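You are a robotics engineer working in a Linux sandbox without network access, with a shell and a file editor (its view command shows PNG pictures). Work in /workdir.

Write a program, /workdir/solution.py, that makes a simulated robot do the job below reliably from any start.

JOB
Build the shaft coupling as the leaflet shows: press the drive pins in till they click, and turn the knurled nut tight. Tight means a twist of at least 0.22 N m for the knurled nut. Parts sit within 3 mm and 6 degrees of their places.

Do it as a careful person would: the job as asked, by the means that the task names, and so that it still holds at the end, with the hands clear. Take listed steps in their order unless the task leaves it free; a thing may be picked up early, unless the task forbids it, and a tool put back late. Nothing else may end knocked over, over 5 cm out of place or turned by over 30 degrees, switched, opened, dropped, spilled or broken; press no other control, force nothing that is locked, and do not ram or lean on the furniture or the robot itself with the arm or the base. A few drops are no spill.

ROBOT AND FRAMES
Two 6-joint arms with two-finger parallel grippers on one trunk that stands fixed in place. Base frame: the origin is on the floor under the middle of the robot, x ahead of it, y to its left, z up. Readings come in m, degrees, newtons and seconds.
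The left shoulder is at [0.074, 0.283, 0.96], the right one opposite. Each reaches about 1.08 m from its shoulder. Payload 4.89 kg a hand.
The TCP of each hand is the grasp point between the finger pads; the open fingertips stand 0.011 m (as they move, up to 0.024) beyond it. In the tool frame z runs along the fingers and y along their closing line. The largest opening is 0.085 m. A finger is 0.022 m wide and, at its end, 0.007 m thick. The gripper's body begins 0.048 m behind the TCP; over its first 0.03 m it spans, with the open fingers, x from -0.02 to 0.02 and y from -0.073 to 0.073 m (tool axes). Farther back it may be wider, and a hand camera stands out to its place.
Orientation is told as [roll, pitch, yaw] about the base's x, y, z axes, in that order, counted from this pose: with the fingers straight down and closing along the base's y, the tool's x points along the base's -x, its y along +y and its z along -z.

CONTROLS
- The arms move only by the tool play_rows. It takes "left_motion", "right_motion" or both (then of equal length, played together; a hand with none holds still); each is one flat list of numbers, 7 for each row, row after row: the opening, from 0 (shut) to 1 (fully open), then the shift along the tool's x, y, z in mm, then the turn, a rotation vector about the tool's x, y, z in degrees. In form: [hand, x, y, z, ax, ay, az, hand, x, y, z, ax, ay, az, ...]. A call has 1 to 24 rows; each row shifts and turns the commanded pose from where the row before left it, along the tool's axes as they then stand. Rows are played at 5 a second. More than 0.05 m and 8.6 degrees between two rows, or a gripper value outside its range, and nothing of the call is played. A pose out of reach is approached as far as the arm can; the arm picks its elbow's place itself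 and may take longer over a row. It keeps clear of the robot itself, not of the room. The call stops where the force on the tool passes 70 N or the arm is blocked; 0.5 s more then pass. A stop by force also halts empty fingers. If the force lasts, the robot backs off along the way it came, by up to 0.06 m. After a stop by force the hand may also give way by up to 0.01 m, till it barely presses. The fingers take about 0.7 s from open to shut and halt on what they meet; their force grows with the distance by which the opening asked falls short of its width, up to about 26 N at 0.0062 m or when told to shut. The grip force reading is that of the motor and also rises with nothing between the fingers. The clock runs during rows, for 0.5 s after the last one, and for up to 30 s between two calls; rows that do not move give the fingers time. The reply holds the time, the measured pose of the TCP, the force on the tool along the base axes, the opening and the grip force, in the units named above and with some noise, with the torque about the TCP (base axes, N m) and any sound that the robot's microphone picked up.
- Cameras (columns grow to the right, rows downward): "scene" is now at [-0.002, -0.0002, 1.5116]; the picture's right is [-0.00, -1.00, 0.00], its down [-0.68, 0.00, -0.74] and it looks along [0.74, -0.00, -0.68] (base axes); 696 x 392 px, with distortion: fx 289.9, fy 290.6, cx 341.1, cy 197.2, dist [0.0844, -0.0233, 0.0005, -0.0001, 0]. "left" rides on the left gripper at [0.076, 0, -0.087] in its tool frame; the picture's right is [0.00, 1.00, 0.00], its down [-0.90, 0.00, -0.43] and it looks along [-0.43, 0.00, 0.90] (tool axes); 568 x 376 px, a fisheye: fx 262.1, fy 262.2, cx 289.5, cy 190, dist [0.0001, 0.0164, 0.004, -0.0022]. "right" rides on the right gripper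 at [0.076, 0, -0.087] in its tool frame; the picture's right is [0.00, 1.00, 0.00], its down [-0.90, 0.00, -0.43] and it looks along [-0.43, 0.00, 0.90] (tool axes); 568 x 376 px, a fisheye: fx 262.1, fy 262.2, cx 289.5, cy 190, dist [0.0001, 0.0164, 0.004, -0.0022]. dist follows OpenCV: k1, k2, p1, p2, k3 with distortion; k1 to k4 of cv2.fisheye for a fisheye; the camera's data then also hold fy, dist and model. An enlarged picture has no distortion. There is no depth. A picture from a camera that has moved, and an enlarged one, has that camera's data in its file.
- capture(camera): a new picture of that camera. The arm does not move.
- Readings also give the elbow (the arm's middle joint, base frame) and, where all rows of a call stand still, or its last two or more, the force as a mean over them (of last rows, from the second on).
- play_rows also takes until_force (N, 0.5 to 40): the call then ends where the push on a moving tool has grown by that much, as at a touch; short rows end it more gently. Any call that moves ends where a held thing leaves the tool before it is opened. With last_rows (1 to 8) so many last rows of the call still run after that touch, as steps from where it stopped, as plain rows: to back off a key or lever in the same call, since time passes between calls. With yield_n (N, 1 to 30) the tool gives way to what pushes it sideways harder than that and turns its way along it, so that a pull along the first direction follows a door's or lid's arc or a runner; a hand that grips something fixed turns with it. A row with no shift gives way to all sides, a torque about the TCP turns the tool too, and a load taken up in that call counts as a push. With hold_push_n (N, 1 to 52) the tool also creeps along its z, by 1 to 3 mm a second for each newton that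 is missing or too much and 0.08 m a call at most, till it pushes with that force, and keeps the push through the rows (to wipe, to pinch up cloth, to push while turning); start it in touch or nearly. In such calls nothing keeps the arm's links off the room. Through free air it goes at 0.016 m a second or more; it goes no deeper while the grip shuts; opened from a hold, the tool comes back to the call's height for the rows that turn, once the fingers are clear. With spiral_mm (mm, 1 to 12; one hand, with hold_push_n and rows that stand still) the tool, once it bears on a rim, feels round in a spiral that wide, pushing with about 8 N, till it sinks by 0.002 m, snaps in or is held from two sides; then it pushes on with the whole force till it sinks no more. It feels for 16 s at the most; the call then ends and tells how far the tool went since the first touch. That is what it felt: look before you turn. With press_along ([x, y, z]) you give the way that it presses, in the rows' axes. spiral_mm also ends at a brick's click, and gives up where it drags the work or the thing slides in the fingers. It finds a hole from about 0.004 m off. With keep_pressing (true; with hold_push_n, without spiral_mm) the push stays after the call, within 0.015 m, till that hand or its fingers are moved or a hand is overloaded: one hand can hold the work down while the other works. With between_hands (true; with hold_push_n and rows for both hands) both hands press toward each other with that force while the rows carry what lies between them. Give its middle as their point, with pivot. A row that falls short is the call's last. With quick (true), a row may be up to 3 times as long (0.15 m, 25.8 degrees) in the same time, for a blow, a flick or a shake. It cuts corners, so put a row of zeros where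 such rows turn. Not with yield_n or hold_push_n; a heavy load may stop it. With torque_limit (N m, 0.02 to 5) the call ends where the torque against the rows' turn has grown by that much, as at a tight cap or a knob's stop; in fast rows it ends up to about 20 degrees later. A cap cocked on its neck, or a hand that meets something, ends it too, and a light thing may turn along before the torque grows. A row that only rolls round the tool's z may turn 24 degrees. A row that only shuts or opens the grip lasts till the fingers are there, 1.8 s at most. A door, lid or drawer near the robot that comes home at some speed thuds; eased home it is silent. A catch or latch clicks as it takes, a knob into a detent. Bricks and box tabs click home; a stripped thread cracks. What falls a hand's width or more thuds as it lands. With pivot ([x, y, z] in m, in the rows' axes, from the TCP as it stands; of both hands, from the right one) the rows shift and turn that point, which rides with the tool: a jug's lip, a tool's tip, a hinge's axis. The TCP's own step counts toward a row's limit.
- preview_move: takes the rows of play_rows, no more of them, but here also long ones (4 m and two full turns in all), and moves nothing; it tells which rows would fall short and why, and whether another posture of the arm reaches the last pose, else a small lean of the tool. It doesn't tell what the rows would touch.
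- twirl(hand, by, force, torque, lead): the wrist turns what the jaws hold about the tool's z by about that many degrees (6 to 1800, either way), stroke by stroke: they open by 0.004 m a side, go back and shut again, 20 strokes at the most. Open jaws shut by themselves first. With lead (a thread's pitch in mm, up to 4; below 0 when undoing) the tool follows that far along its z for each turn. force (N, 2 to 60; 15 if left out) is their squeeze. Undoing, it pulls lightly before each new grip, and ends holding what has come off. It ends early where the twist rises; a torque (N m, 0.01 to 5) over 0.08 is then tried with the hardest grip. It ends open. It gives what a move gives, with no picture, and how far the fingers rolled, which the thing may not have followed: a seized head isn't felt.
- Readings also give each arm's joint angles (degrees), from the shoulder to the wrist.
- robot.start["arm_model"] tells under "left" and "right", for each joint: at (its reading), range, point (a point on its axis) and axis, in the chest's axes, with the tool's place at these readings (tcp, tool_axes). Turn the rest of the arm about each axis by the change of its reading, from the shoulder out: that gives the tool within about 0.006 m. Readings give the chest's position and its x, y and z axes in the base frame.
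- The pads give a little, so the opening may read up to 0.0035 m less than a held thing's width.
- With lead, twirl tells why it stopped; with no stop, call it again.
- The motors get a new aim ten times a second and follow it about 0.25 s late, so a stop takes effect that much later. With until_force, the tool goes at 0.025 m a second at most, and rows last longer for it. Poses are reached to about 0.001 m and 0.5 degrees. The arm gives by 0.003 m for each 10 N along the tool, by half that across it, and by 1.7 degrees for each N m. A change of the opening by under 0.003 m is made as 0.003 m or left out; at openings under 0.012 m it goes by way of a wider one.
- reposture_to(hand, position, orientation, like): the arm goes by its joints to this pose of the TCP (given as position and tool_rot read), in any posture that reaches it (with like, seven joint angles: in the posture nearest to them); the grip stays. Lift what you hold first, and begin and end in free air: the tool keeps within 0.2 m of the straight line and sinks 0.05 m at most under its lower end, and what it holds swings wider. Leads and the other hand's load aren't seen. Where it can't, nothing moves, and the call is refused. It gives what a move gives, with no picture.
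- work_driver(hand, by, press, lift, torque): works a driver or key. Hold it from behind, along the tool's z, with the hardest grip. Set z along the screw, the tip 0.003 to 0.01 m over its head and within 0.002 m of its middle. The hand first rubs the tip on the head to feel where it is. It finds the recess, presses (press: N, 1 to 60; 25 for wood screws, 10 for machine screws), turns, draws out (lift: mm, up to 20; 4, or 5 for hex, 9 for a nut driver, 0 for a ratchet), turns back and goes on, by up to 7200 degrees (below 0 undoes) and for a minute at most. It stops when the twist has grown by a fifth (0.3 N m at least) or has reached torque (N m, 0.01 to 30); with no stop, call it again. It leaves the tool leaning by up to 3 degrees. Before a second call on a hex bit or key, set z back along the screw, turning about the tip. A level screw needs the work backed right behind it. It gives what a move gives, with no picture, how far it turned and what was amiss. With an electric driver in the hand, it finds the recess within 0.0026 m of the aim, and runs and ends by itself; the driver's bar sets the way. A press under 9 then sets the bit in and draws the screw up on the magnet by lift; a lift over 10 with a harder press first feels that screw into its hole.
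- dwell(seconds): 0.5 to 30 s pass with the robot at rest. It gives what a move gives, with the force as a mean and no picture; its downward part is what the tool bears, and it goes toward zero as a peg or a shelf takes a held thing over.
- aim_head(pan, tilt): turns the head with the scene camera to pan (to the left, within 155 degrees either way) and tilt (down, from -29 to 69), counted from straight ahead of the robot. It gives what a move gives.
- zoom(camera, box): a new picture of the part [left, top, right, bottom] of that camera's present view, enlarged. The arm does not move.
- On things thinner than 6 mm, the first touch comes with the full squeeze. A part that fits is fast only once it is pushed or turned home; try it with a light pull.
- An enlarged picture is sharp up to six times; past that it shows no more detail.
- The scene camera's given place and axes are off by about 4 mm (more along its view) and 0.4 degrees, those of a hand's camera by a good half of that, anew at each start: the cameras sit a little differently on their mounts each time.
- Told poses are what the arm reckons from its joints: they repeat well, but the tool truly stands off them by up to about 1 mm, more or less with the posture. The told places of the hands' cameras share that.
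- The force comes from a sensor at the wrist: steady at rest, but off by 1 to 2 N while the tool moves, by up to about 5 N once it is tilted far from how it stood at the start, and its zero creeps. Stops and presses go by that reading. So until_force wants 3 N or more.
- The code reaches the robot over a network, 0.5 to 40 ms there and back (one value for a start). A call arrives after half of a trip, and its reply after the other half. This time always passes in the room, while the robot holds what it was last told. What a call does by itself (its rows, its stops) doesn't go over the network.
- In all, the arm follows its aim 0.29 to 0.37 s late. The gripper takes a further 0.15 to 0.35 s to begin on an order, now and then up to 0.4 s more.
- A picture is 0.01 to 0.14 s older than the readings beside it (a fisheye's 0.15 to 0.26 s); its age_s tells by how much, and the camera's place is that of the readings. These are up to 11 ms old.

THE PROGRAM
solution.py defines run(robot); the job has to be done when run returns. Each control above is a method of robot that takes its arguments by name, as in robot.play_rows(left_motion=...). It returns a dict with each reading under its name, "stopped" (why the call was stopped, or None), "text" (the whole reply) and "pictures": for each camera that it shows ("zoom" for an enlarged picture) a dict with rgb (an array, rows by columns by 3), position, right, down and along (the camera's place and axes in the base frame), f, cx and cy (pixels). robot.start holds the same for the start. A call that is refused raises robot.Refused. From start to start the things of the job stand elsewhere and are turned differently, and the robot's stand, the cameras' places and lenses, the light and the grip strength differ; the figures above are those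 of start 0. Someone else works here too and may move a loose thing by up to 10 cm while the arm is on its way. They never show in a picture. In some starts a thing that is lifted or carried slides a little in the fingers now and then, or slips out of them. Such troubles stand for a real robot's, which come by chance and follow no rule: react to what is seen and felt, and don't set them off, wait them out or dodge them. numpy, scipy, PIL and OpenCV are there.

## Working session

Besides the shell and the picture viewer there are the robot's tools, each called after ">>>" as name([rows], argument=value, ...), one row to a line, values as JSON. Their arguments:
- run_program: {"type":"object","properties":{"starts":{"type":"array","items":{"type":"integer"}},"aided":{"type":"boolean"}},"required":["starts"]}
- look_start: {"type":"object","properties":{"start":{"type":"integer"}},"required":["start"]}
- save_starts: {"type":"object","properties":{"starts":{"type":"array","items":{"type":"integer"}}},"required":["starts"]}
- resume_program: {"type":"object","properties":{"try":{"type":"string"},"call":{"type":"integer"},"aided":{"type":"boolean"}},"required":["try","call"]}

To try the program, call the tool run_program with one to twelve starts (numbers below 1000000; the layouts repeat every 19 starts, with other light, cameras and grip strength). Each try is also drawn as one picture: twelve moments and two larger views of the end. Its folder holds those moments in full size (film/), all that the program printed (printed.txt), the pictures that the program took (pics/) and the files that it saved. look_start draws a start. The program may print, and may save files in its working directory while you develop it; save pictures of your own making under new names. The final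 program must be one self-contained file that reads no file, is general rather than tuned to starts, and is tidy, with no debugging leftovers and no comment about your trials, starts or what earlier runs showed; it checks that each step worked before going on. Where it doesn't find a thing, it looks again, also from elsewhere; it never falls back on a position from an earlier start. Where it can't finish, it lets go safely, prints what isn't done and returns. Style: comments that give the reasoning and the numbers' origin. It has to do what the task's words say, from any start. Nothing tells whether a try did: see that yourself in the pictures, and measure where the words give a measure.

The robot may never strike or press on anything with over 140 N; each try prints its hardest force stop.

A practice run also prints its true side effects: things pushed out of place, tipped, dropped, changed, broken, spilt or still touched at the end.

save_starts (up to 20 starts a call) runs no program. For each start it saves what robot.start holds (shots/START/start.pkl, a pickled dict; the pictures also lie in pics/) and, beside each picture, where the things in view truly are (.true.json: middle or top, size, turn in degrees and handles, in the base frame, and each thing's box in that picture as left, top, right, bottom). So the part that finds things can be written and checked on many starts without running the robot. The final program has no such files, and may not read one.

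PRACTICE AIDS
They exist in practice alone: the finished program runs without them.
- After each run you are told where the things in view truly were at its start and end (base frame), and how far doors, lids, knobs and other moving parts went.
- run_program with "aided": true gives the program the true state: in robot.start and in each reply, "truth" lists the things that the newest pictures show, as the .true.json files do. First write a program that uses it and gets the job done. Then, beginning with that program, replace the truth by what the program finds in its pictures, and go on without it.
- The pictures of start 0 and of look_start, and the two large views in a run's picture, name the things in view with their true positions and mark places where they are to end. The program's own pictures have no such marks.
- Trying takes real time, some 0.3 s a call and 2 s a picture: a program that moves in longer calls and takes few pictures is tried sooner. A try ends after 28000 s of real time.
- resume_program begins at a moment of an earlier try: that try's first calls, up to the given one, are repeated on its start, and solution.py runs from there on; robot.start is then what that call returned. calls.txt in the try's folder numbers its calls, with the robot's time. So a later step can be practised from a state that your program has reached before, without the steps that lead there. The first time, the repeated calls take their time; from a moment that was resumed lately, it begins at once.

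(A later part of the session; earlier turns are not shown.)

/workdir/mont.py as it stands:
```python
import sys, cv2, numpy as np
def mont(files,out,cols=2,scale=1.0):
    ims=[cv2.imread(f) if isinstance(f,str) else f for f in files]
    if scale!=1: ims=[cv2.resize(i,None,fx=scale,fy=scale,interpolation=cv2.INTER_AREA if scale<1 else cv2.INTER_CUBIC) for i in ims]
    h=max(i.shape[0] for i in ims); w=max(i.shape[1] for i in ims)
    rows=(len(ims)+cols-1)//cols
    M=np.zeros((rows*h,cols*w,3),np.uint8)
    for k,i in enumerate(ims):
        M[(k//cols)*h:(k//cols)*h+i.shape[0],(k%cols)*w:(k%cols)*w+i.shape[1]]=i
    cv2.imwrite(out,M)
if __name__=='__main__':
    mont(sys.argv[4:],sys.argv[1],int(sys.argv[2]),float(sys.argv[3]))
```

View /workdir/tmp/a.png

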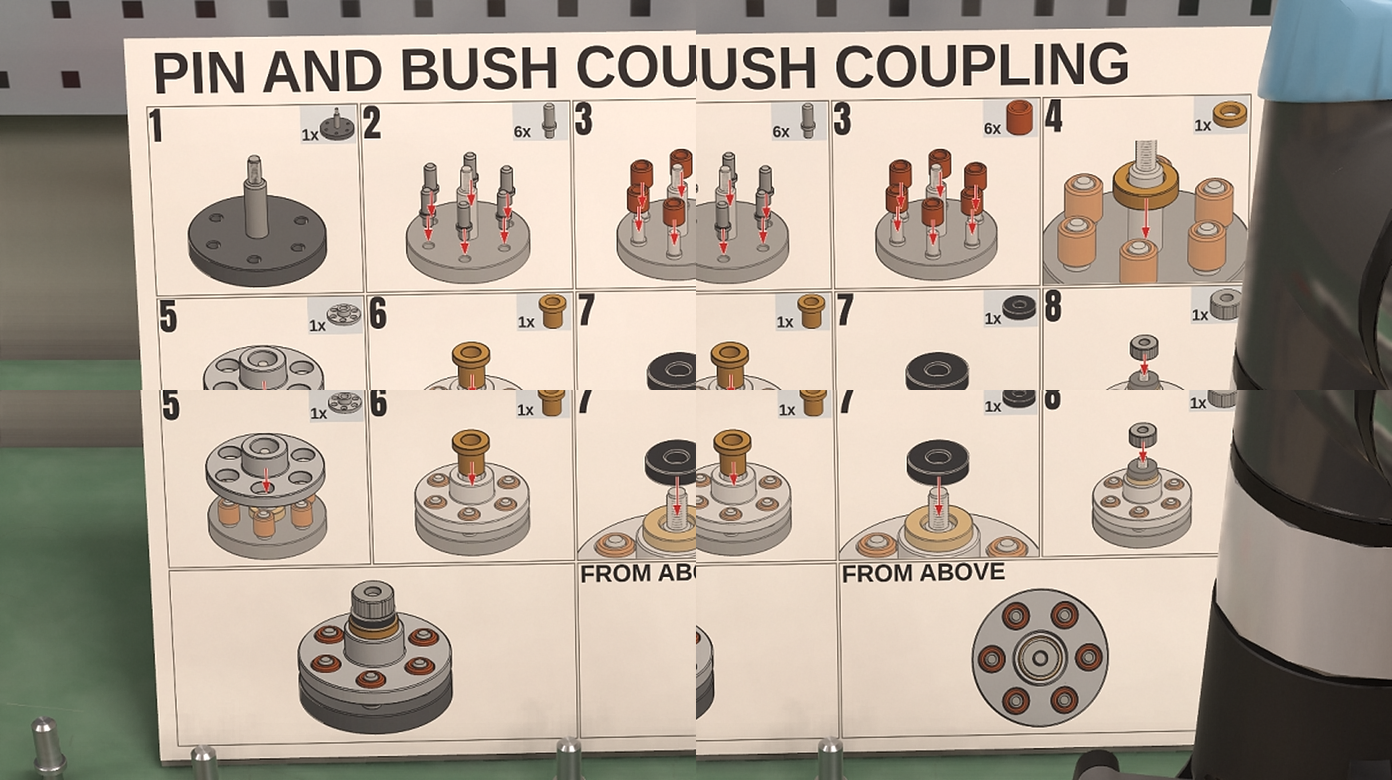

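View /workdir/tmp/b.png

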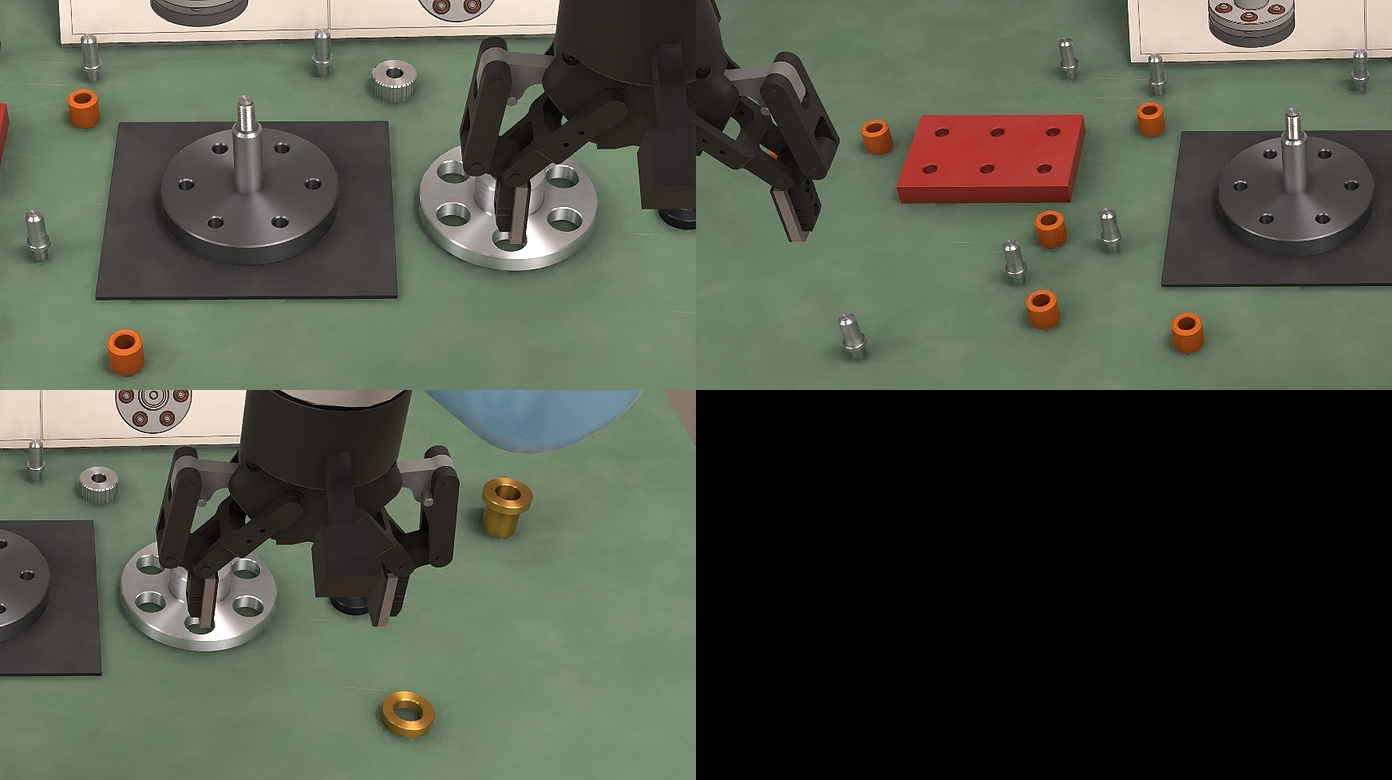

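```bash
cd /workdir; python3 - <<'E'
import pickle, json, cv2, numpy as np
from mont import mont
ims=[]
for s in range(19):
    st=pickle.load(open(f'shots/{s}/start.pkl','rb'))
    im=st['pictures']['scene']['rgb'][:,:,::-1]
    im=im[60:280,170:530].copy()
    cv2.putText(im,str(s),(5,20),0,0.7,(0,0,255),2)
    ims.append(im)
    T={}
    for c in ['scene','left','right']:
        for t in json.load(open(f'shots/{s}/pics/000_{c}.true.json'))['things']:
            T[(t['name'],tuple(t['centre']))]=t
    print(s, st['left_position'], st['right_position'], st['head pan, tilt'], st['chest position'], st['pictures']['scene']['position'])
    names={}
    for (n,c),t in T.items(): names.setdefault(n,[]).append((c,t['tilt'],t['size']))
    for n,v in names.items(): print('   ',n,v[0][2],[ (c[0],c[1]) + ((t,) if t else ()) for c,t,_ in v], v[0][0][2])
mont(ims[:10],'tmp/a.png',3,1.3); mont(ims[10:],'tmp/b.png',3,1.3)
E
```

```text
0 [0.5208, 0.3313, 1.0225] [0.5435, -0.1369, 0.9999] [-0.1, 42.6] [-0.0, -0.0001, 0.9601] [-2.0000e-03 -2.0000e-04  1.5116e+00]
    rubber bush [0.022, 0.022, 0.022] [(0.708, 0.232), (0.882, 0.471), (0.793, 0.24), (0.905, 0.402), (0.684, 0.124), (0.926, 0.176)] 0.751
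    spacer ring [0.038, 0.038, 0.01] [(0.695, -0.272)] 0.745
    hub flange [0.124, 0.124, 0.036] [(0.827, -0.13)] 0.758
    collared bush [0.04, 0.04, 0.038] [(0.912, -0.392)] 0.759
    thick washer [0.036, 0.036, 0.009] [(0.823, -0.253)] 0.744
    drive pin [0.016, 0.016, 0.04] [(0.748, 0.258), (1.0, 0.255), (0.982, -0.002), (0.782, 0.191), (0.976, 0.175), (0.675, 0.361)] 0.76
1 [0.6531, 0.3092, 1.0705] [0.6849, -0.291, 0.9893] [0.9, 44.5] [-0.0, -0.0, 0.9601] [-3.4000e-03  1.3000e-03  1.5089e+00]
    rubber bush [0.022, 0.022, 0.022] [(0.943, 0.178), (0.648, -0.066), (0.953, 0.044), (0.642, 0.053), (0.622, 0.223), (0.727, 0.395)] 0.751
    spacer ring [0.038, 0.038, 0.01] [(0.843, -0.323)] 0.745
    hub flange [0.124, 0.124, 0.036] [(0.849, -0.205)] 0.758
    collared bush [0.04, 0.04, 0.038] [(0.742, -0.418)] 0.759
    thick washer [0.036, 0.036, 0.009] [(0.721, -0.257)] 0.744
    drive pin [0.016, 0.016, 0.04] [(0.882, 0.132), (0.715, 0.09), (0.916, -0.041), (0.89, 0.068), (0.79, 0.429), (0.697, 0.254)] 0.76
2 [0.5324, 0.1769, 1.0361] [0.6117, -0.3233, 1.0422] [-0.9, 45.0] [-0.0002, -0.0001, 0.96] [-3.9000e-03 -1.3000e-03  1.5081e+00]
    rubber bush [0.022, 0.022, 0.022] [(0.674, 0.058), (0.991, 0.14), (0.737, 0.077), (0.809, 0.259), (0.91, -0.108), (0.912, 0.099)] 0.751
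    spacer ring [0.038, 0.038, 0.01] [(0.846, -0.424)] 0.745
    hub flange [0.124, 0.124, 0.036] [(0.876, -0.275)] 0.758
    collared bush [0.04, 0.04, 0.038] [(0.62, -0.136)] 0.759
    thick washer [0.036, 0.036, 0.009] [(0.717, -0.362)] 0.744
    drive pin [0.016, 0.016, 0.04] [(0.617, -0.069), (0.865, 0.253), (0.687, -0.217), (0.662, 0.243), (0.936, -0.004), (0.667, 0.338)] 0.76
3 [0.5029, 0.2475, 1.0766] [0.5495, -0.2417, 1.0863] [-4.1, 43.6] [-0.0001, 0.0001, 0.9599] [-0.0029 -0.0059  1.5102]
    rubber bush [0.022, 0.022, 0.022] [(0.689, 0.102), (0.637, 0.031), (0.881, 0.083), (0.881, -0.03), (0.642, -0.014), (0.961, -0.111)] 0.751
    spacer ring [0.038, 0.038, 0.01] [(0.73, -0.208)] 0.745
    hub flange [0.124, 0.124, 0.036] [(0.874, -0.246)] 0.758
    collared bush [0.04, 0.04, 0.038] [(0.746, -0.309)] 0.759
    thick washer [0.036, 0.036, 0.009] [(0.666, -0.277)] 0.744
    drive pin [0.016, 0.016, 0.04] [(0.93, -0.02), (0.913, 0.02, 95), (0.956, 0.194), (0.914, 0.265), (0.779, 0.094, 95), (0.743, 0.297)] 0.76
4 [0.5876, 0.3291, 1.0258] [0.5398, -0.1515, 1.0742] [0.7, 45.0] [0.0, 0.0001, 0.9597] [-3.8000e-03  1.0000e-03  1.5082e+00]
    rubber bush [0.022, 0.022, 0.022] [(0.926, 0.232), (0.638, -0.046), (0.618, 0.191), (0.907, 0.138), (0.822, 0.359), (0.644, 0.371)] 0.751
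    spacer ring [0.038, 0.038, 0.01] [(0.659, -0.188)] 0.745
    hub flange [0.124, 0.124, 0.036] [(0.862, -0.267)] 0.758
    collared bush [0.04, 0.04, 0.038] [(0.827, -0.123)] 0.759
    thick washer [0.036, 0.036, 0.009] [(0.643, -0.343)] 0.744
    drive pin [0.016, 0.016, 0.04] [(0.878, 0.397), (0.708, 0.22), (0.931, -0.113), (0.95, 0.024), (0.731, 0.292)] 0.76
    knurled nut [0.034, 0.034, 0.016] [(0.932, -0.42)] 0.748
5 [0.6628, 0.277, 1.0645] [0.6698, -0.3281, 1.004] [6.7, 44.9] [0.0, -0.0, 0.96] [-0.0043  0.0096  1.5083]
    rubber bush [0.022, 0.022, 0.022] [(0.621, 0.008), (0.62, 0.058), (0.911, -0.045), (0.815, 0.183), (0.736, 0.322), (0.932, 0.166)] 0.751
    spacer ring [0.038, 0.038, 0.01] [(0.82, -0.368)] 0.745
    hub flange [0.124, 0.124, 0.036] [(0.792, -0.188)] 0.758
    collared bush [0.04, 0.04, 0.038] [(0.65, -0.252)] 0.759
    thick washer [0.036, 0.036, 0.009] [(0.669, -0.33)] 0.744
    drive pin [0.016, 0.016, 0.04] [(0.601, 0.185), (0.935, 0.1), (0.64, 0.232), (0.645, 0.429), (0.669, 0.023), (0.642, 0.379)] 0.76
6 [0.5229, 0.3445, 1.0833] [0.5386, -0.1554, 1.0477] [-0.7, 43.2] [-0.0, 0.0001, 0.96] [-2.4000e-03 -1.1000e-03  1.5108e+00]
    rubber bush [0.022, 0.022, 0.022] [(0.859, 0.454), (0.731, 0.017), (1.024, 0.055), (0.941, 0.411), (0.717, 0.08), (0.729, 0.261)] 0.751
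    spacer ring [0.038, 0.038, 0.01] [(0.893, -0.273)] 0.745
    hub flange [0.124, 0.124, 0.036] [(0.918, -0.157)] 0.758
    collared bush [0.04, 0.04, 0.038] [(0.758, -0.074)] 0.759
    thick washer [0.036, 0.036, 0.009] [(0.748, -0.324)] 0.744
    drive pin [0.016, 0.016, 0.04] [(1.031, -0.026), (0.901, 0.422), (1.028, 0.307), (0.774, 0.207), (0.72, 0.158), (0.737, 0.351)] 0.76
7 [0.6465, 0.2807, 1.0041] [0.5236, -0.1991, 1.0579] [-4.4, 45.0] [0.0, -0.0001, 0.9599] [-0.0041 -0.0064  1.5081]
    rubber bush [0.022, 0.022, 0.022] [(0.592, 0.111), (0.648, 0.063), (0.702, 0.089), (0.707, 0.163), (0.958, -0.051), (0.84, 0.359)] 0.751
    spacer ring [0.038, 0.038, 0.01] [(0.614, -0.147)] 0.745
    hub flange [0.124, 0.124, 0.036] [(0.891, -0.237)] 0.758
    collared bush [0.04, 0.04, 0.038] [(0.661, -0.212)] 0.759
    thick washer [0.036, 0.036, 0.009] [(0.644, -0.469)] 0.744
    drive pin [0.016, 0.016, 0.04] [(0.829, 0.097), (0.747, 0.294), (0.62, 0.244), (0.914, 0.155), (0.744, 0.092), (0.956, 0.238)] 0.76
8 [0.5637, 0.3231, 1.0853] [0.5827, -0.1537, 1.0392] [6.1, 43.9] [0.0001, -0.0001, 0.9599] [-0.0034  0.0088  1.5097]
    rubber bush [0.022, 0.022, 0.022] [(0.664, 0.319), (0.647, 0.368), (0.637, 0.155), (0.712, 0.31), (0.748, 0.518), (0.67, 0.429)] 0.751
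    spacer ring [0.038, 0.038, 0.01] [(0.639, 0.001)] 0.745
    hub flange [0.124, 0.124, 0.036] [(0.843, -0.177)] 0.758
    collared bush [0.04, 0.04, 0.038] [(0.675, -0.273)] 0.759
    thick washer [0.036, 0.036, 0.009] [(0.818, -0.057)] 0.744
    drive pin [0.016, 0.016, 0.04] [(0.693, 0.263), (0.738, 0.184), (0.952, 0.357), (0.892, 0.226), (0.609, 0.24), (0.624, 0.064)] 0.76
9 [0.6463, 0.3814, 1.0063] [0.638, -0.1869, 1.0056] [-3.7, 44.1] [0.0001, -0.0003, 0.9601] [-0.0033 -0.0054  1.5095]
    rubber bush [0.022, 0.022, 0.022] [(0.646, 0.357), (0.788, 0.131), (0.693, 0.133), (0.798, 0.426), (0.705, 0.339), (0.737, 0.296)] 0.751
    spacer ring [0.038, 0.038, 0.01] [(0.672, -0.159)] 0.745
    hub flange [0.124, 0.124, 0.036] [(0.706, -0.422)] 0.758
    collared bush [0.04, 0.04, 0.038] [(0.638, 0.037)] 0.759
    thick washer [0.036, 0.036, 0.009] [(0.811, -0.212)] 0.744
    drive pin [0.016, 0.016, 0.04] [(0.888, 0.122), (0.721, 0.221), (0.939, 0.246), (0.838, 0.129), (0.927, 0.035), (0.753, 0.185)] 0.76
10 [0.5669, 0.1952, 1.0413] [0.6433, -0.3127, 1.0901] [-3.6, 45.3] [-0.0001, 0.0002, 0.96] [-0.0043 -0.0052  1.5077]
    rubber bush [0.022, 0.022, 0.022] [(0.894, 0.088), (0.623, -0.047), (0.767, 0.295), (0.641, 0.144), (0.793, 0.381), (0.968, 0.134)] 0.751
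    spacer ring [0.038, 0.038, 0.01] [(0.848, -0.414)] 0.745
    hub flange [0.124, 0.124, 0.036] [(0.883, -0.255)] 0.758
    collared bush [0.04, 0.04, 0.038] [(0.638, -0.106)] 0.759
    thick washer [0.036, 0.036, 0.009] [(0.691, -0.255)] 0.744
    drive pin [0.016, 0.016, 0.04] [(0.828, 0.307, 95), (0.784, 0.09), (0.701, 0.241), (0.726, 0.097), (0.948, -0.024), (0.924, -0.069)] 0.747
11 [0.5333, 0.3459, 1.0822] [0.5476, -0.1189, 0.9921] [10.5, 44.9] [0.0, -0.0001, 0.9602] [-0.0051  0.015   1.5083]
    rubber bush [0.022, 0.022, 0.022] [(0.645, 0.161), (0.846, 0.25), (1.024, 0.352), (0.976, 0.332), (0.685, 0.094), (0.692, 0.396)] 0.751
    spacer ring [0.038, 0.038, 0.01] [(0.786, -0.044)] 0.745
    hub flange [0.124, 0.124, 0.036] [(0.927, -0.118)] 0.758
    collared bush [0.04, 0.04, 0.038] [(0.999, 0.111)] 0.759
    thick washer [0.036, 0.036, 0.009] [(0.664, -0.151)] 0.744
    drive pin [0.016, 0.016, 0.04] [(0.747, 0.376), (0.723, 0.239), (0.688, 0.168), (0.782, 0.281), (0.704, 0.326), (0.919, 0.516)] 0.76
12 [0.5432, 0.3089, 0.9956] [0.5519, -0.1004, 0.9946] [2.3, 43.8] [0.0, -0.0, 0.96] [-0.0029  0.0034  1.5098]
    rubber bush [0.022, 0.022, 0.022] [(0.664, 0.245), (0.814, 0.249), (0.946, 0.088), (0.958, 0.205), (0.781, 0.457), (0.963, 0.442)] 0.751
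    spacer ring [0.038, 0.038, 0.01] [(0.691, 0.165)] 0.745
    hub flange [0.124, 0.124, 0.036] [(0.883, -0.096)] 0.758
    collared bush [0.04, 0.04, 0.038] [(0.793, -0.304)] 0.759
    thick washer [0.036, 0.036, 0.009] [(0.884, -0.308)] 0.744
    drive pin [0.016, 0.016, 0.04] [(0.723, 0.41), (0.951, 0.248), (0.79, 0.335), (0.99, 0.163), (0.824, 0.502), (0.694, 0.093, 95)] 0.76
13 [0.5469, 0.1251, 1.0364] [0.6801, -0.413, 1.0644] [-4.4, 45.9] [-0.0, -0.0001, 0.9602] [-0.0048 -0.0062  1.5068]
    rubber bush [0.022, 0.022, 0.022] [(0.64, 0.165), (0.688, 0.115), (0.945, 0.261), (0.912, -0.058), (0.937, -0.002), (0.607, 0.252)] 0.751
    spacer ring [0.038, 0.038, 0.01] [(0.635, -0.096)] 0.745
    hub flange [0.124, 0.124, 0.036] [(0.708, -0.272)] 0.758
    collared bush [0.04, 0.04, 0.038] [(0.853, -0.238)] 0.759
    thick washer [0.036, 0.036, 0.009] [(0.759, -0.514)] 0.744
    drive pin [0.016, 0.016, 0.04] [(0.747, 0.162), (0.866, 0.092), (0.703, 0.158), (0.679, 0.343), (0.687, 0.248), (0.621, 0.011)] 0.76
14 [0.653, 0.4674, 1.0168] [0.6256, -0.1346, 1.0079] [1.1, 45.4] [-0.0, -0.0, 0.96] [-0.0042  0.0016  1.5075]
    rubber bush [0.022, 0.022, 0.022] [(0.83, 0.316), (0.77, 0.221), (0.691, 0.053), (0.675, 0.25), (1.013, 0.224), (0.991, 0.002)] 0.751
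    spacer ring [0.038, 0.038, 0.01] [(0.782, 0.153)] 0.745
    hub flange [0.124, 0.124, 0.036] [(0.909, -0.345)] 0.758
    collared bush [0.04, 0.04, 0.038] [(0.855, -0.203)] 0.759
    thick washer [0.036, 0.036, 0.009] [(0.697, -0.303)] 0.744
    drive pin [0.016, 0.016, 0.04] [(0.723, -0.008), (0.759, 0.31), (0.667, 0.187), (0.686, 0.008), (0.81, 0.09)] 0.76
    knurled nut [0.034, 0.034, 0.016] [(0.684, -0.083)] 0.748
15 [0.5721, 0.2742, 1.0585] [0.6148, -0.2237, 0.9975] [3.0, 44.4] [-0.0001, 0.0001, 0.9601] [-0.0034  0.0044  1.509 ]
    rubber bush [0.022, 0.022, 0.022] [(0.677, 0.11), (0.699, 0.171), (0.802, 0.234), (0.953, 0.113), (1.083, 0.21), (1.042, 0.155)] 0.751
    spacer ring [0.038, 0.038, 0.01] [(0.733, -0.313)] 0.745
    hub flange [0.124, 0.124, 0.036] [(0.885, -0.362)] 0.758
    collared bush [0.04, 0.04, 0.038] [(0.956, -0.112)] 0.759
    thick washer [0.036, 0.036, 0.009] [(0.754, -0.429)] 0.744
    drive pin [0.016, 0.016, 0.04] [(0.753, 0.23), (0.785, 0.147), (0.806, -0.14, 95), (0.798, 0.304), (0.834, 0.358), (0.714, 0.419)] 0.76
16 [0.6518, 0.2475, 1.0656] [0.6045, -0.2316, 1.0069] [0.7, 45.1] [-0.0002, 0.0001, 0.9599] [-3.900e-03  9.000e-04  1.508e+00]
    rubber bush [0.022, 0.022, 0.022] [(0.726, 0.357), (0.666, 0.175), (0.648, 0.004), (0.651, 0.355), (0.652, 0.055), (0.926, 0.118)] 0.751
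    spacer ring [0.038, 0.038, 0.01] [(0.716, -0.217)] 0.745
    hub flange [0.124, 0.124, 0.036] [(0.868, -0.262)] 0.758
    collared bush [0.04, 0.04, 0.038] [(0.634, -0.066)] 0.759
    thick washer [0.036, 0.036, 0.009] [(0.735, -0.286)] 0.744
    drive pin [0.016, 0.016, 0.04] [(0.919, 0.228), (0.943, 0.075), (0.844, -0.091), (0.82, 0.376), (0.725, 0.217), (0.799, 0.155)] 0.76
17 [0.5446, 0.1338, 1.0291] [0.6838, -0.3571, 0.9882] [-7.2, 44.6] [0.0001, -0.0001, 0.96] [-0.0041 -0.0104  1.5087]
    rubber bush [0.022, 0.022, 0.022] [(0.672, 0.096), (0.748, 0.251), (0.968, -0.001), (0.737, 0.11), (0.683, 0.013), (1.007, 0.055)] 0.751
    spacer ring [0.038, 0.038, 0.01] [(0.791, -0.418)] 0.745
    hub flange [0.124, 0.124, 0.036] [(0.84, -0.25)] 0.758
    collared bush [0.04, 0.04, 0.038] [(0.702, -0.171)] 0.759
    thick washer [0.036, 0.036, 0.009] [(0.744, -0.485)] 0.744
    drive pin [0.016, 0.016, 0.04] [(0.875, 0.079), (1.079, 0.241), (0.712, 0.165), (0.788, 0.074), (0.706, 0.323), (0.775, -0.138)] 0.76
18 [0.6516, 0.228, 0.9888] [0.6557, -0.2105, 1.0428] [-1.7, 42.8] [0.0, 0.0001, 0.9599] [-0.0021 -0.0024  1.5113]
    rubber bush [0.022, 0.022, 0.022] [(0.687, 0.273), (0.883, 0.381), (0.683, 0.063), (0.68, 0.154), (0.777, 0.341), (1.004, 0.277)] 0.751
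    spacer ring [0.038, 0.038, 0.01] [(0.823, -0.465)] 0.745
    hub flange [0.124, 0.124, 0.036] [(0.855, -0.34)] 0.758
    collared bush [0.04, 0.04, 0.038] [(0.684, -0.25)] 0.759
    thick washer [0.036, 0.036, 0.009] [(0.876, -0.212)] 0.744
    drive pin [0.016, 0.016, 0.04] [(0.903, 0.037), (0.768, 0.124), (0.948, -0.02), (0.711, 0.229), (0.85, 0.087, 95), (0.755, 0.265)] 0.764
```

View /workdir/tmp/a.png

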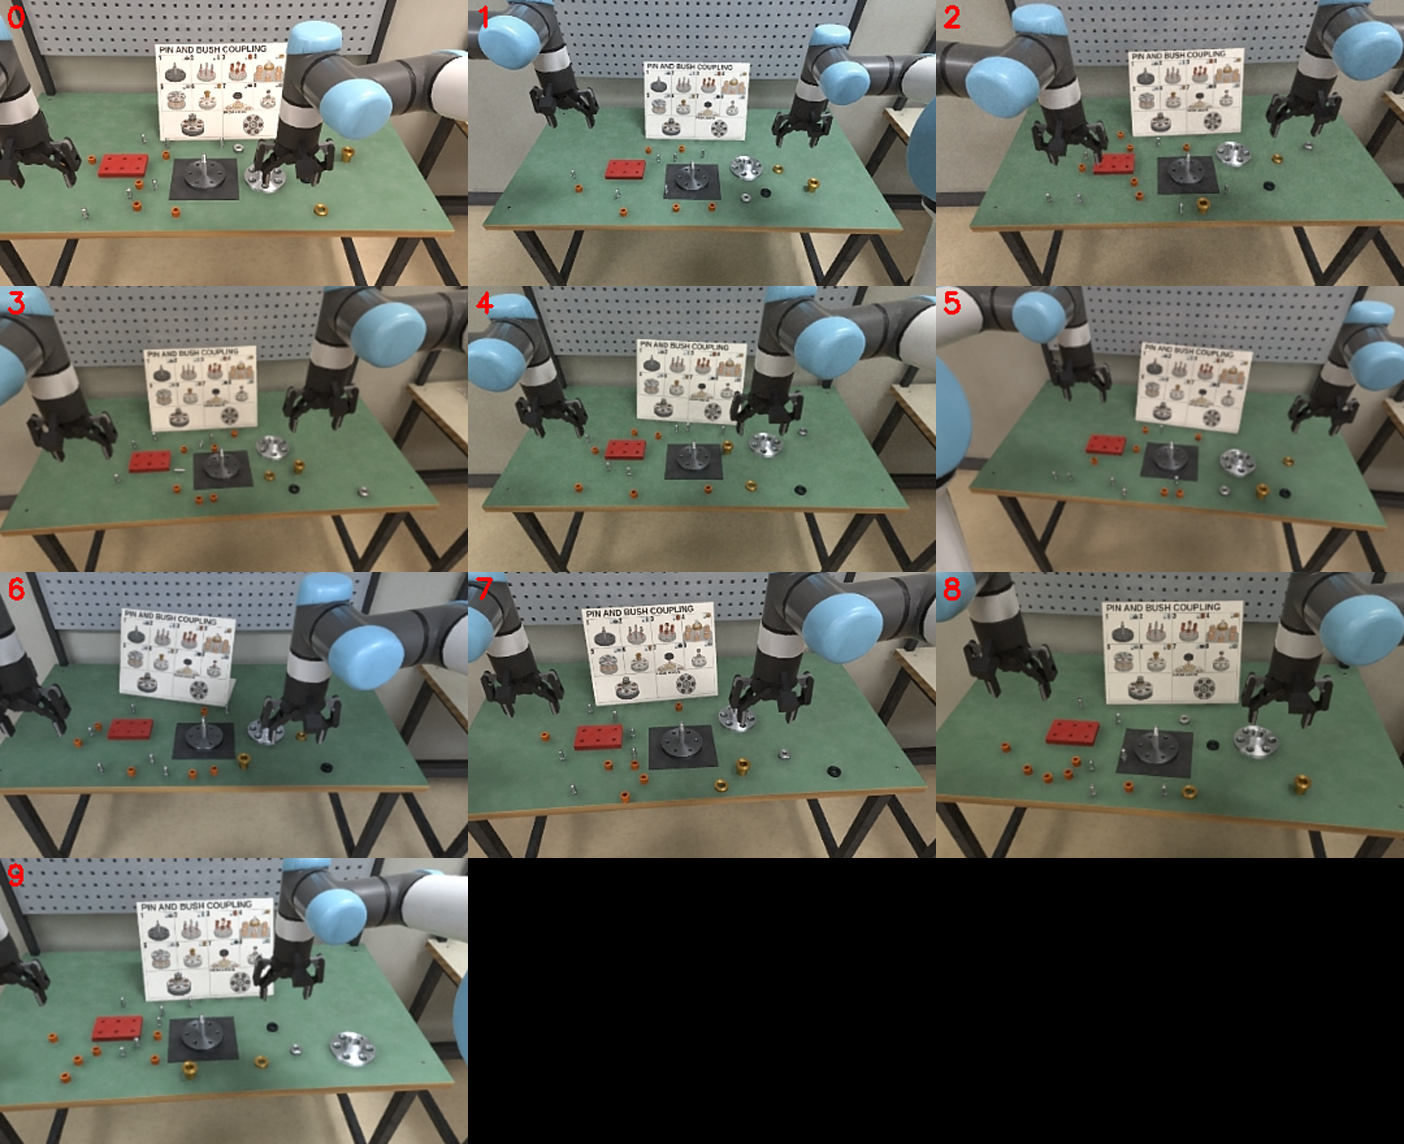

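View /workdir/tmp/b.png

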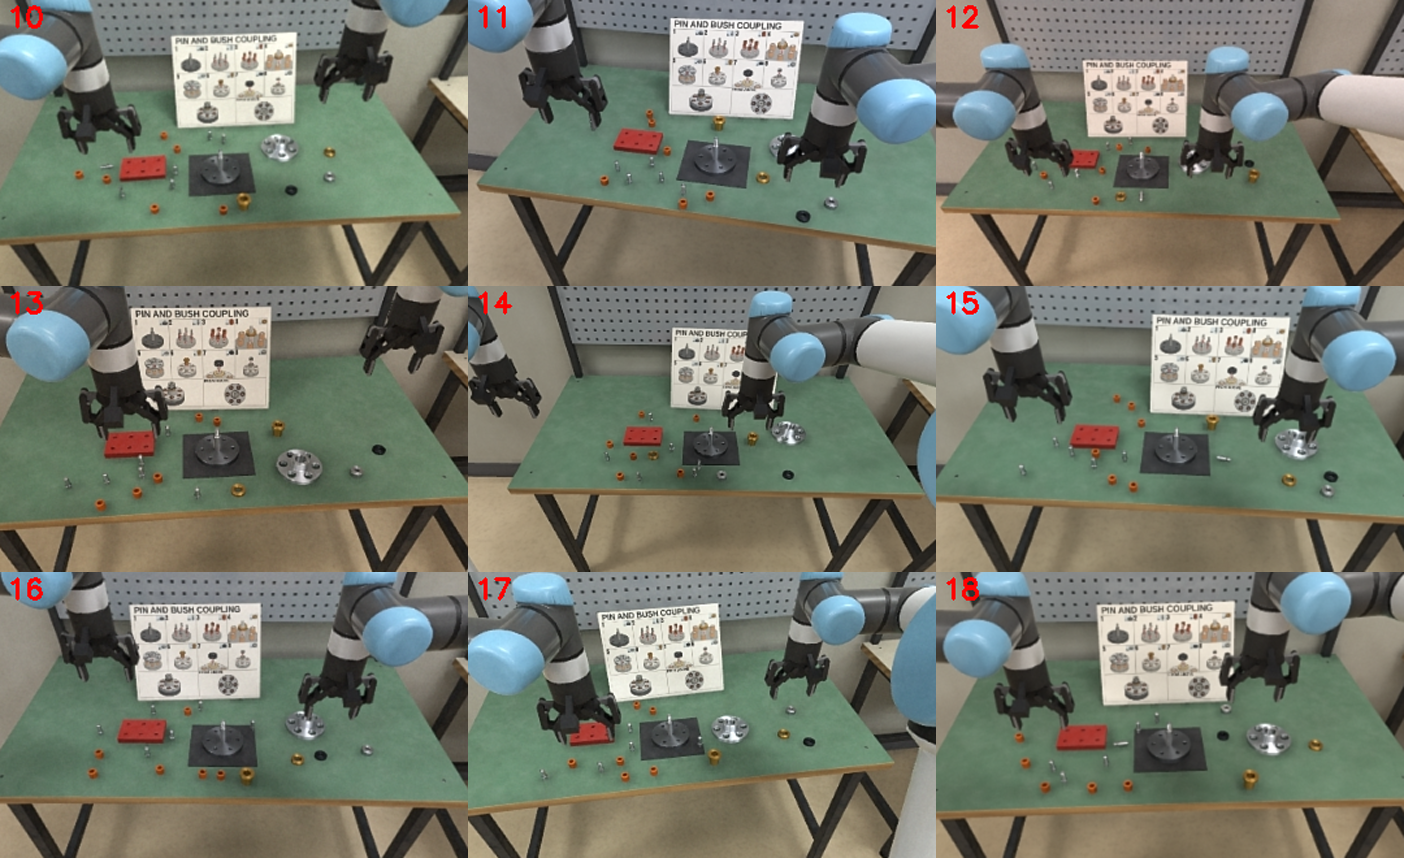

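```bash
cd /workdir; python3 - <<'E'
import pickle, json, cv2, numpy as np
def backproj(p,uv,z):
    K=np.array([[p['f'],0,p['cx']],[0,p.get('fy',p['f']),p['cy']],[0,0,1]])
    n=cv2.undistortPoints(np.array(uv,float).reshape(-1,1,2),K,np.array(p['dist'])).reshape(-1,2)
    d=n[:,:1]*p['right']+n[:,1:]*p['down']+p['along']
    return p['position']+d*((z-p['position'][2])/d[:,2:])
for s in range(19):
    st=pickle.load(open(f'shots/{s}/start.pkl','rb'))
    p=st['pictures']['scene']; im=p['rgb'].astype(float)
    H,W=im.shape[:2]
    uv=np.stack(np.meshgrid(np.arange(W),np.arange(H)),-1).reshape(-1,2)
    P=backproj(p,uv,0.742).reshape(H,W,3)
    m=(P[...,0]>0.6)&(P[...,0]<1.0)&(abs(P[...,1])<0.3)&(im[...,1]<1.1*im[...,0])&(im[...,0]<1.3*im[...,1])&(im.mean(2)<100)
    m=cv2.morphologyEx(m.astype(np.uint8),cv2.MORPH_OPEN,np.ones((3,3)))
    n,l,stt,c=cv2.connectedComponentsWithStats(m)
    k=min(range(1,n),key=lambda k:np.linalg.norm(c[k]-[341,197])-stt[k,4]*0.02)
    pts=P[l==k][:,:2].astype(np.float32)
    r=cv2.minAreaRect(pts)
    b=np.array(r[0])
    red=(im[...,0]>2*im[...,1])&(P[...,0]>0.6)&(P[...,0]<1.1)&(abs(P[...,1])<0.6)
    n,l,stt,c=cv2.connectedComponentsWithStats(red.astype(np.uint8)); k=1+np.argmax(stt[1:,4])
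    rr=cv2.minAreaRect(P[l==k][:,:2].astype(np.float32))
    print(s,np.round(b,3),np.round(r[1],3),round(r[2],1),'dL %.3f dR %.3f'%(np.linalg.norm(b-[.06,.42]),np.linalg.norm(b-[.06,-.42])),'rack',np.round(rr[0],3),np.round(rr[1],3), 'f',p['f'],st['pictures']['left']['f'],p['rgb'].shape,st['pictures']['left']['rgb'].shape, st['arm_model']['left']['point'][0])
print(st['pictures']['left'].keys(), {k:v for k,v in st['pictures']['left'].items() if k!='rgb'})
E
pip list 2>/dev/null | head -40; which gcc g++
```

```text
0 [0.841 0.053] [0.2   0.174] 89.9 dL 0.863 dR 0.913 rack [0.898 0.308] [0.14 0.1 ] f 289.9 262.1 (392, 696, 3) (376, 568, 3) [0.06, 0.42, 0.0]
1 [0.77  0.007] [0.16  0.185] 0.9 dL 0.821 dR 0.829 rack [0.825 0.261] [0.101 0.132] f 230.1 262.1 (392, 696, 3) (376, 568, 3) [0.06, 0.42, 0.0]
2 [ 0.782 -0.109] [0.194 0.174] 89.2 dL 0.896 dR 0.786 rack [0.839 0.147] [0.134 0.097] f 243.2 262.1 (392, 696, 3) (376, 568, 3) [0.06, 0.42, 0.0]
3 [ 0.784 -0.059] [0.198 0.184] 89.0 dL 0.869 dR 0.809 rack [0.839 0.197] [0.1   0.137] f 239.8 262.1 (392, 696, 3) (376, 568, 3) [0.06, 0.42, 0.0]
4 [ 0.782 -0.001] [0.159 0.189] 0.7 dL 0.836 dR 0.835 rack [0.842 0.253] [0.093 0.134] f 236.6 262.1 (392, 696, 3) (376, 568, 3) [0.06, 0.42, 0.0]
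5 [0.787 0.06 ] [0.172 0.196] 0.2 dL 0.811 dR 0.871 rack [0.845 0.313] [0.098 0.137] f 232.5 262.1 (392, 696, 3) (376, 568, 3) [0.06, 0.42, 0.0]
6 [0.87  0.049] [0.184 0.161] 89.3 dL 0.891 dR 0.936 rack [0.93 0.3 ] [0.134 0.09 ] f 271.6 262.1 (392, 696, 3) (376, 568, 3) [0.06, 0.42, 0.0]
7 [ 0.782 -0.041] [0.193 0.171] 89.4 dL 0.856 dR 0.816 rack [0.841 0.213] [0.137 0.102] f 278.5 262.1 (392, 696, 3) (376, 568, 3) [0.06, 0.42, 0.0]
8 [0.786 0.1  ] [0.176 0.193] 0.5 dL 0.794 dR 0.893 rack [0.841 0.353] [0.102 0.139] f 303.4 262.1 (392, 696, 3) (376, 568, 3) [0.06, 0.42, 0.0]
9 [0.783 0.004] [0.173 0.188] 0.3 dL 0.834 dR 0.838 rack [0.846 0.258] [0.098 0.136] f 286.5 262.1 (392, 696, 3) (376, 568, 3) [0.06, 0.42, 0.0]
10 [ 0.771 -0.047] [0.175 0.188] 0.1 dL 0.851 dR 0.803 rack [0.815 0.195] [0.096 0.132] f 270.2 262.1 (392, 696, 3) (376, 568, 3) [0.06, 0.42, 0.0]
11 [0.833 0.097] [0.17 0.19] 0.5 dL 0.837 dR 0.930 rack [0.889 0.35 ] [0.1   0.136] f 291.4 262.1 (392, 696, 3) (376, 568, 3) [0.06, 0.42, 0.0]
12 [0.844 0.102] [0.192 0.196] 1.1 dL 0.846 dR 0.941 rack [0.898 0.34 ] [0.096 0.108] f 229.8 262.1 (392, 696, 3) (376, 568, 3) [0.06, 0.42, 0.0]
13 [ 0.779 -0.051] [0.195 0.174] 89.4 dL 0.859 dR 0.808 rack [0.838 0.204] [0.138 0.102] f 292.5 262.1 (392, 696, 3) (376, 568, 3) [0.06, 0.42, 0.0]
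14 [ 0.84  -0.053] [0.162 0.191] 1.1 dL 0.912 dR 0.862 rack [0.898 0.202] [0.099 0.135] f 237.7 262.1 (392, 696, 3) (376, 568, 3) [0.06, 0.42, 0.0]
15 [ 0.83  -0.002] [0.166 0.19 ] 0.1 dL 0.878 dR 0.877 rack [0.891 0.252] [0.1   0.138] f 291.1 262.1 (392, 696, 3) (376, 568, 3) [0.06, 0.42, 0.0]
16 [0.78 0.01] [0.175 0.193] 0.6 dL 0.829 dR 0.839 rack [0.847 0.267] [0.098 0.137] f 276.9 262.1 (392, 696, 3) (376, 568, 3) [0.06, 0.42, 0.0]
17 [ 0.837 -0.049] [0.167 0.19 ] 0.4 dL 0.907 dR 0.861 rack [0.89  0.214] [0.106 0.117] f 264.6 262.1 (392, 696, 3) (376, 568, 3) [0.06, 0.42, 0.0]
18 [ 0.837 -0.055] [0.173 0.194] 0.2 dL 0.911 dR 0.858 rack [0.894 0.199] [0.1   0.136] f 305.2 262.1 (392, 696, 3) (376, 568, 3) [0.06, 0.42, 0.0]
dict_keys(['position', 'right', 'down', 'along', 'f', 'cx', 'cy', 'fy', 'dist', 'model', 'age_s', 'rgb']) {'position': array([0.5759, 0.2286, 1.0762]), 'right': array([ 2.8e-03,  1.0e+00, -6.0e-04]), 'down': array([ 0.9021, -0.0022,  0.4316]), 'along': array([ 0.4316, -0.0017, -0.9021]), 'f': 262.1, 'cx': 289.5, 'cy': 190.0, 'fy': 262.2, 'dist': array([ 0.0001,  0.0164,  0.004 , -0.0022]), 'model': 'fisheye', 'age_s': 0.206}which: no gcc in (/usr/local/sbin:/usr/local/bin:/usr/sbin:/usr/bin:/sbin:/bin)
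which: no g++ in (/usr/local/sbin:/usr/local/bin:/usr/sbin:/usr/bin:/sbin:/bin)
```

```bash
cd /workdir; cat > lib0.py <<'E'
import numpy as np, cv2, pickle
from scipy.spatial.transform import Rotation as Rot

R0 = np.diag([-1., 1., -1.])
UP = np.array([0., 0., 1.])

def rot(axis, deg):
    return Rot.from_rotvec(np.radians(deg) * np.asarray(axis, float)).as_matrix()

def pose(R, p):
    T = np.eye(4); T[:3, :3] = R; T[:3, 3] = p
    return T

def tool_rot(yaw, tilt=0., lean=0.):
    """yaw about own axis, then fingers tilted by `tilt` toward azimuth `lean`."""
    a = np.radians(lean)
    return rot([np.sin(a), -np.cos(a), 0], tilt) @ rot(UP, yaw) @ R0

class Kin:
    def __init__(s, model, chest, axes):
        A = np.array(axes).T
        k = [0, 1, 3, 4, 5, 6]
        s.at = np.array(model['at'])[k]
        s.range = np.array(model['range'])[k]
        s.point = np.array(model['point'])[k] @ A.T + chest
        ax = np.array(model['axis'])[k] @ A.T
        s.axis = ax / np.linalg.norm(ax, axis=1)[:, None]
        s.T0 = pose(Rot.from_matrix(A @ np.array(model['tool_axes']).T).as_matrix(), A @ model['tcp'] + chest)
    def fk(s, q):
        R = np.eye(3); t = np.zeros(3); P = []; W = []
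        for i in range(6):
            P.append(R @ s.point[i] + t); W.append(R @ s.axis[i])
            Ri = cv2.Rodrigues(s.axis[i] * np.radians(q[i] - s.at[i]))[0]
            t = t + R @ (s.point[i] - Ri @ s.point[i]); R = R @ Ri
        return pose(R, t) @ s.T0, np.array(P), np.array(W)
    def ik(s, T, q):
        q = np.array(q, float)
        for _ in range(60):
            F, P, W = s.fk(q)
            e = np.r_[T[:3, 3] - F[:3, 3], cv2.Rodrigues(T[:3, :3] @ F[:3, :3].T)[0].ravel()]
            if np.abs(e).max() < 1e-4: return q
            J = np.vstack([np.cross(W, F[:3, 3] - P).T, W.T])
            d = np.linalg.solve(J.T @ J + 1e-5 * np.eye(6), J.T @ e)
            q += np.degrees(d) * min(1, 0.4 / np.abs(d).max())
            q[2] = max(q[2], 1)
        return None

class Bot:
    def __init__(s, robot):
        s.r = robot; s.last = dict(robot.start)
        st = robot.start
        if 'arm_model' in st:
            s.kin = {h: Kin(st['arm_model'][h], np.array(st['chest position']), st['chest axes']) for h in ('left', 'right')}
        s.grip = {'left': 1., 'right': 1.}
    def T(s, h):
        return pose(Rot.from_euler('xyz', s.last[h + '_tool_rot'], degrees=True).as_matrix() @ R0, s.last[h + '_position'])
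    def q(s, h):
        return np.array(s.last[h + '_joint angles'])[[0, 1, 3, 4, 5, 6]]
    def call(s, name, **kw):
        r = getattr(s.r, name)(**kw); s.last.update(r); return r
    def rows(s, h, targets, step=0.045, ang=8.):
        T = s.T(h); out = []
        for G in targets:
            rv = Rot.from_matrix(T[:3, :3].T @ G[:3, :3]).as_rotvec(degrees=True)
            d = G[:3, 3] - T[:3, 3]
            n = int(max(1, np.ceil(np.linalg.norm(d) / step), np.ceil(np.linalg.norm(rv) / ang)))
            R = T[:3, :3]
            for i in range(n):
                out.append([s.grip[h], *(R.T @ d / n * 1000), *(rv / n)])
                R = R @ Rot.from_rotvec(rv / n, degrees=True).as_matrix()
            T = G
        return out
    def move(s, h, *targets, step=0.045, ang=8., **kw):
        rows = s.rows(h, targets, step, ang)
        for i in range(0, len(rows), 24):
            r = s.call('play_rows', **{h + '_motion': [float(x) for row in rows[i:i + 24] for x in row]}, **kw)
            if r['stopped']: break
        return r
    def travel(s, h, G):
        k = s.kin[h]; q0 = s.q(h)
        q1 = k.ik(G, q0)
        assert q1 is not None, 'no ik'
        q1[5] = (q1[5] + 180) % 360 - 180
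        assert abs(q1[5]) < 173, q1
        n = int(np.abs(q1 - q0).max() / 7) + 1
        return s.move(h, *[k.fk(q0 + (q1 - q0) * i / n)[0] for i in range(1, n)], G)
    def set_grip(s, h, g, n=1):
        s.grip[h] = g
        return s.call('play_rows', **{h + '_motion': [g, 0, 0, 0, 0, 0, 0] * n})
    def err(s, h, G):
        T = s.T(h)
        return np.round((T[:3, 3] - G[:3, 3]) * 1000, 2), np.round(Rot.from_matrix(T[:3, :3] @ G[:3, :3].T).as_rotvec(degrees=True), 2)

CAMP = np.array([0.076, 0, -0.087])
CAMR = np.array([[0, 1, 0], [-0.903, 0, -0.43], [-0.43, 0, 0.903]])
def hand_px(T, P):
    c = CAMR @ (T[:3, :3].T @ (np.asarray(P) - T[:3, 3]) - CAMP)
    th = np.arctan2(np.hypot(c[0], c[1]), c[2])
    td = th * (1 + 0.0001 * th**2 + 0.0164 * th**4 + 0.004 * th**6 - 0.0022 * th**8)
    return np.array([289.5, 190]) + 262.1 * td * c[:2] / max(1e-9, np.hypot(c[0], c[1]))
def box(c, w, h):
    return [int(c[0] - w / 2), int(c[1] - h / 2), int(c[0] + w / 2), int(c[1] + h / 2)]
E
cat > solution.py <<'E'
import sys; sys.path.insert(0,'/workdir')
E
cat lib0.py > solution.py; cat >> solution.py <<'E'
def run(robot):
    b=Bot(robot)
    base=np.array([0.841,0.053,0.76])
    G=pose(tool_rot(0),[0.55,-0.45,1.05]); r=b.travel('right',G); print(r['text']); print(r.keys(), r['pictures'].keys(), b.err('right',G))
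    G=pose(tool_rot(0),[0.80,0.053,0.95]); r=b.travel('left',G); print(b.err('left',G))
    G=pose(tool_rot(0),[0.84,0.053,0.87]); r=b.move('left',G); print(b.err('left',G))
    r=b.call('dwell',seconds=1); print(b.err('left',G))
    r=b.move('left',G); print(b.err('left',G))
    r=b.move('left',G); print(b.err('left',G)); print(r['text'])
    r=b.call('capture',camera='left'); print(r['text']); print([t['name'] for t in r['truth']])
    r=b.call('zoom',camera='left',box=box(hand_px(b.T('left'),base),240,160)); print(r['text'],{k:v for k,v in r['pictures']['zoom'].items() if k!='rgb'},r['pictures']['zoom']['rgb'].shape); print(r['truth'])
    r=b.call('zoom',camera='scene',box=[300,130,400,220])
    G=pose(tool_rot(0),[0.80,0.053,0.93]); r=b.move('left',G)
    G=pose(tool_rot(150,41,-30),[0.84,0.053,0.87]); r=b.travel('left',G); print(b.err('left',G), b.q('left'))
    r=b.call('capture',camera='left'); 
    r=b.call('zoom',camera='left',box=box(hand_px(b.T('left'),base),240,160))
    r=b.call('zoom',camera='scene',box=[270,100,420,220])
    r=b.set_grip('left',0.); print(r['text'])
    r=b.call('capture',camera='left'); 
    r=b.call('zoom',camera='left',box=box(hand_px(b.T('left'),b.T('left')[:3,3]),240,160))
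    r=b.call('capture',camera='scene'); 
E
```

```text
(no output)
```

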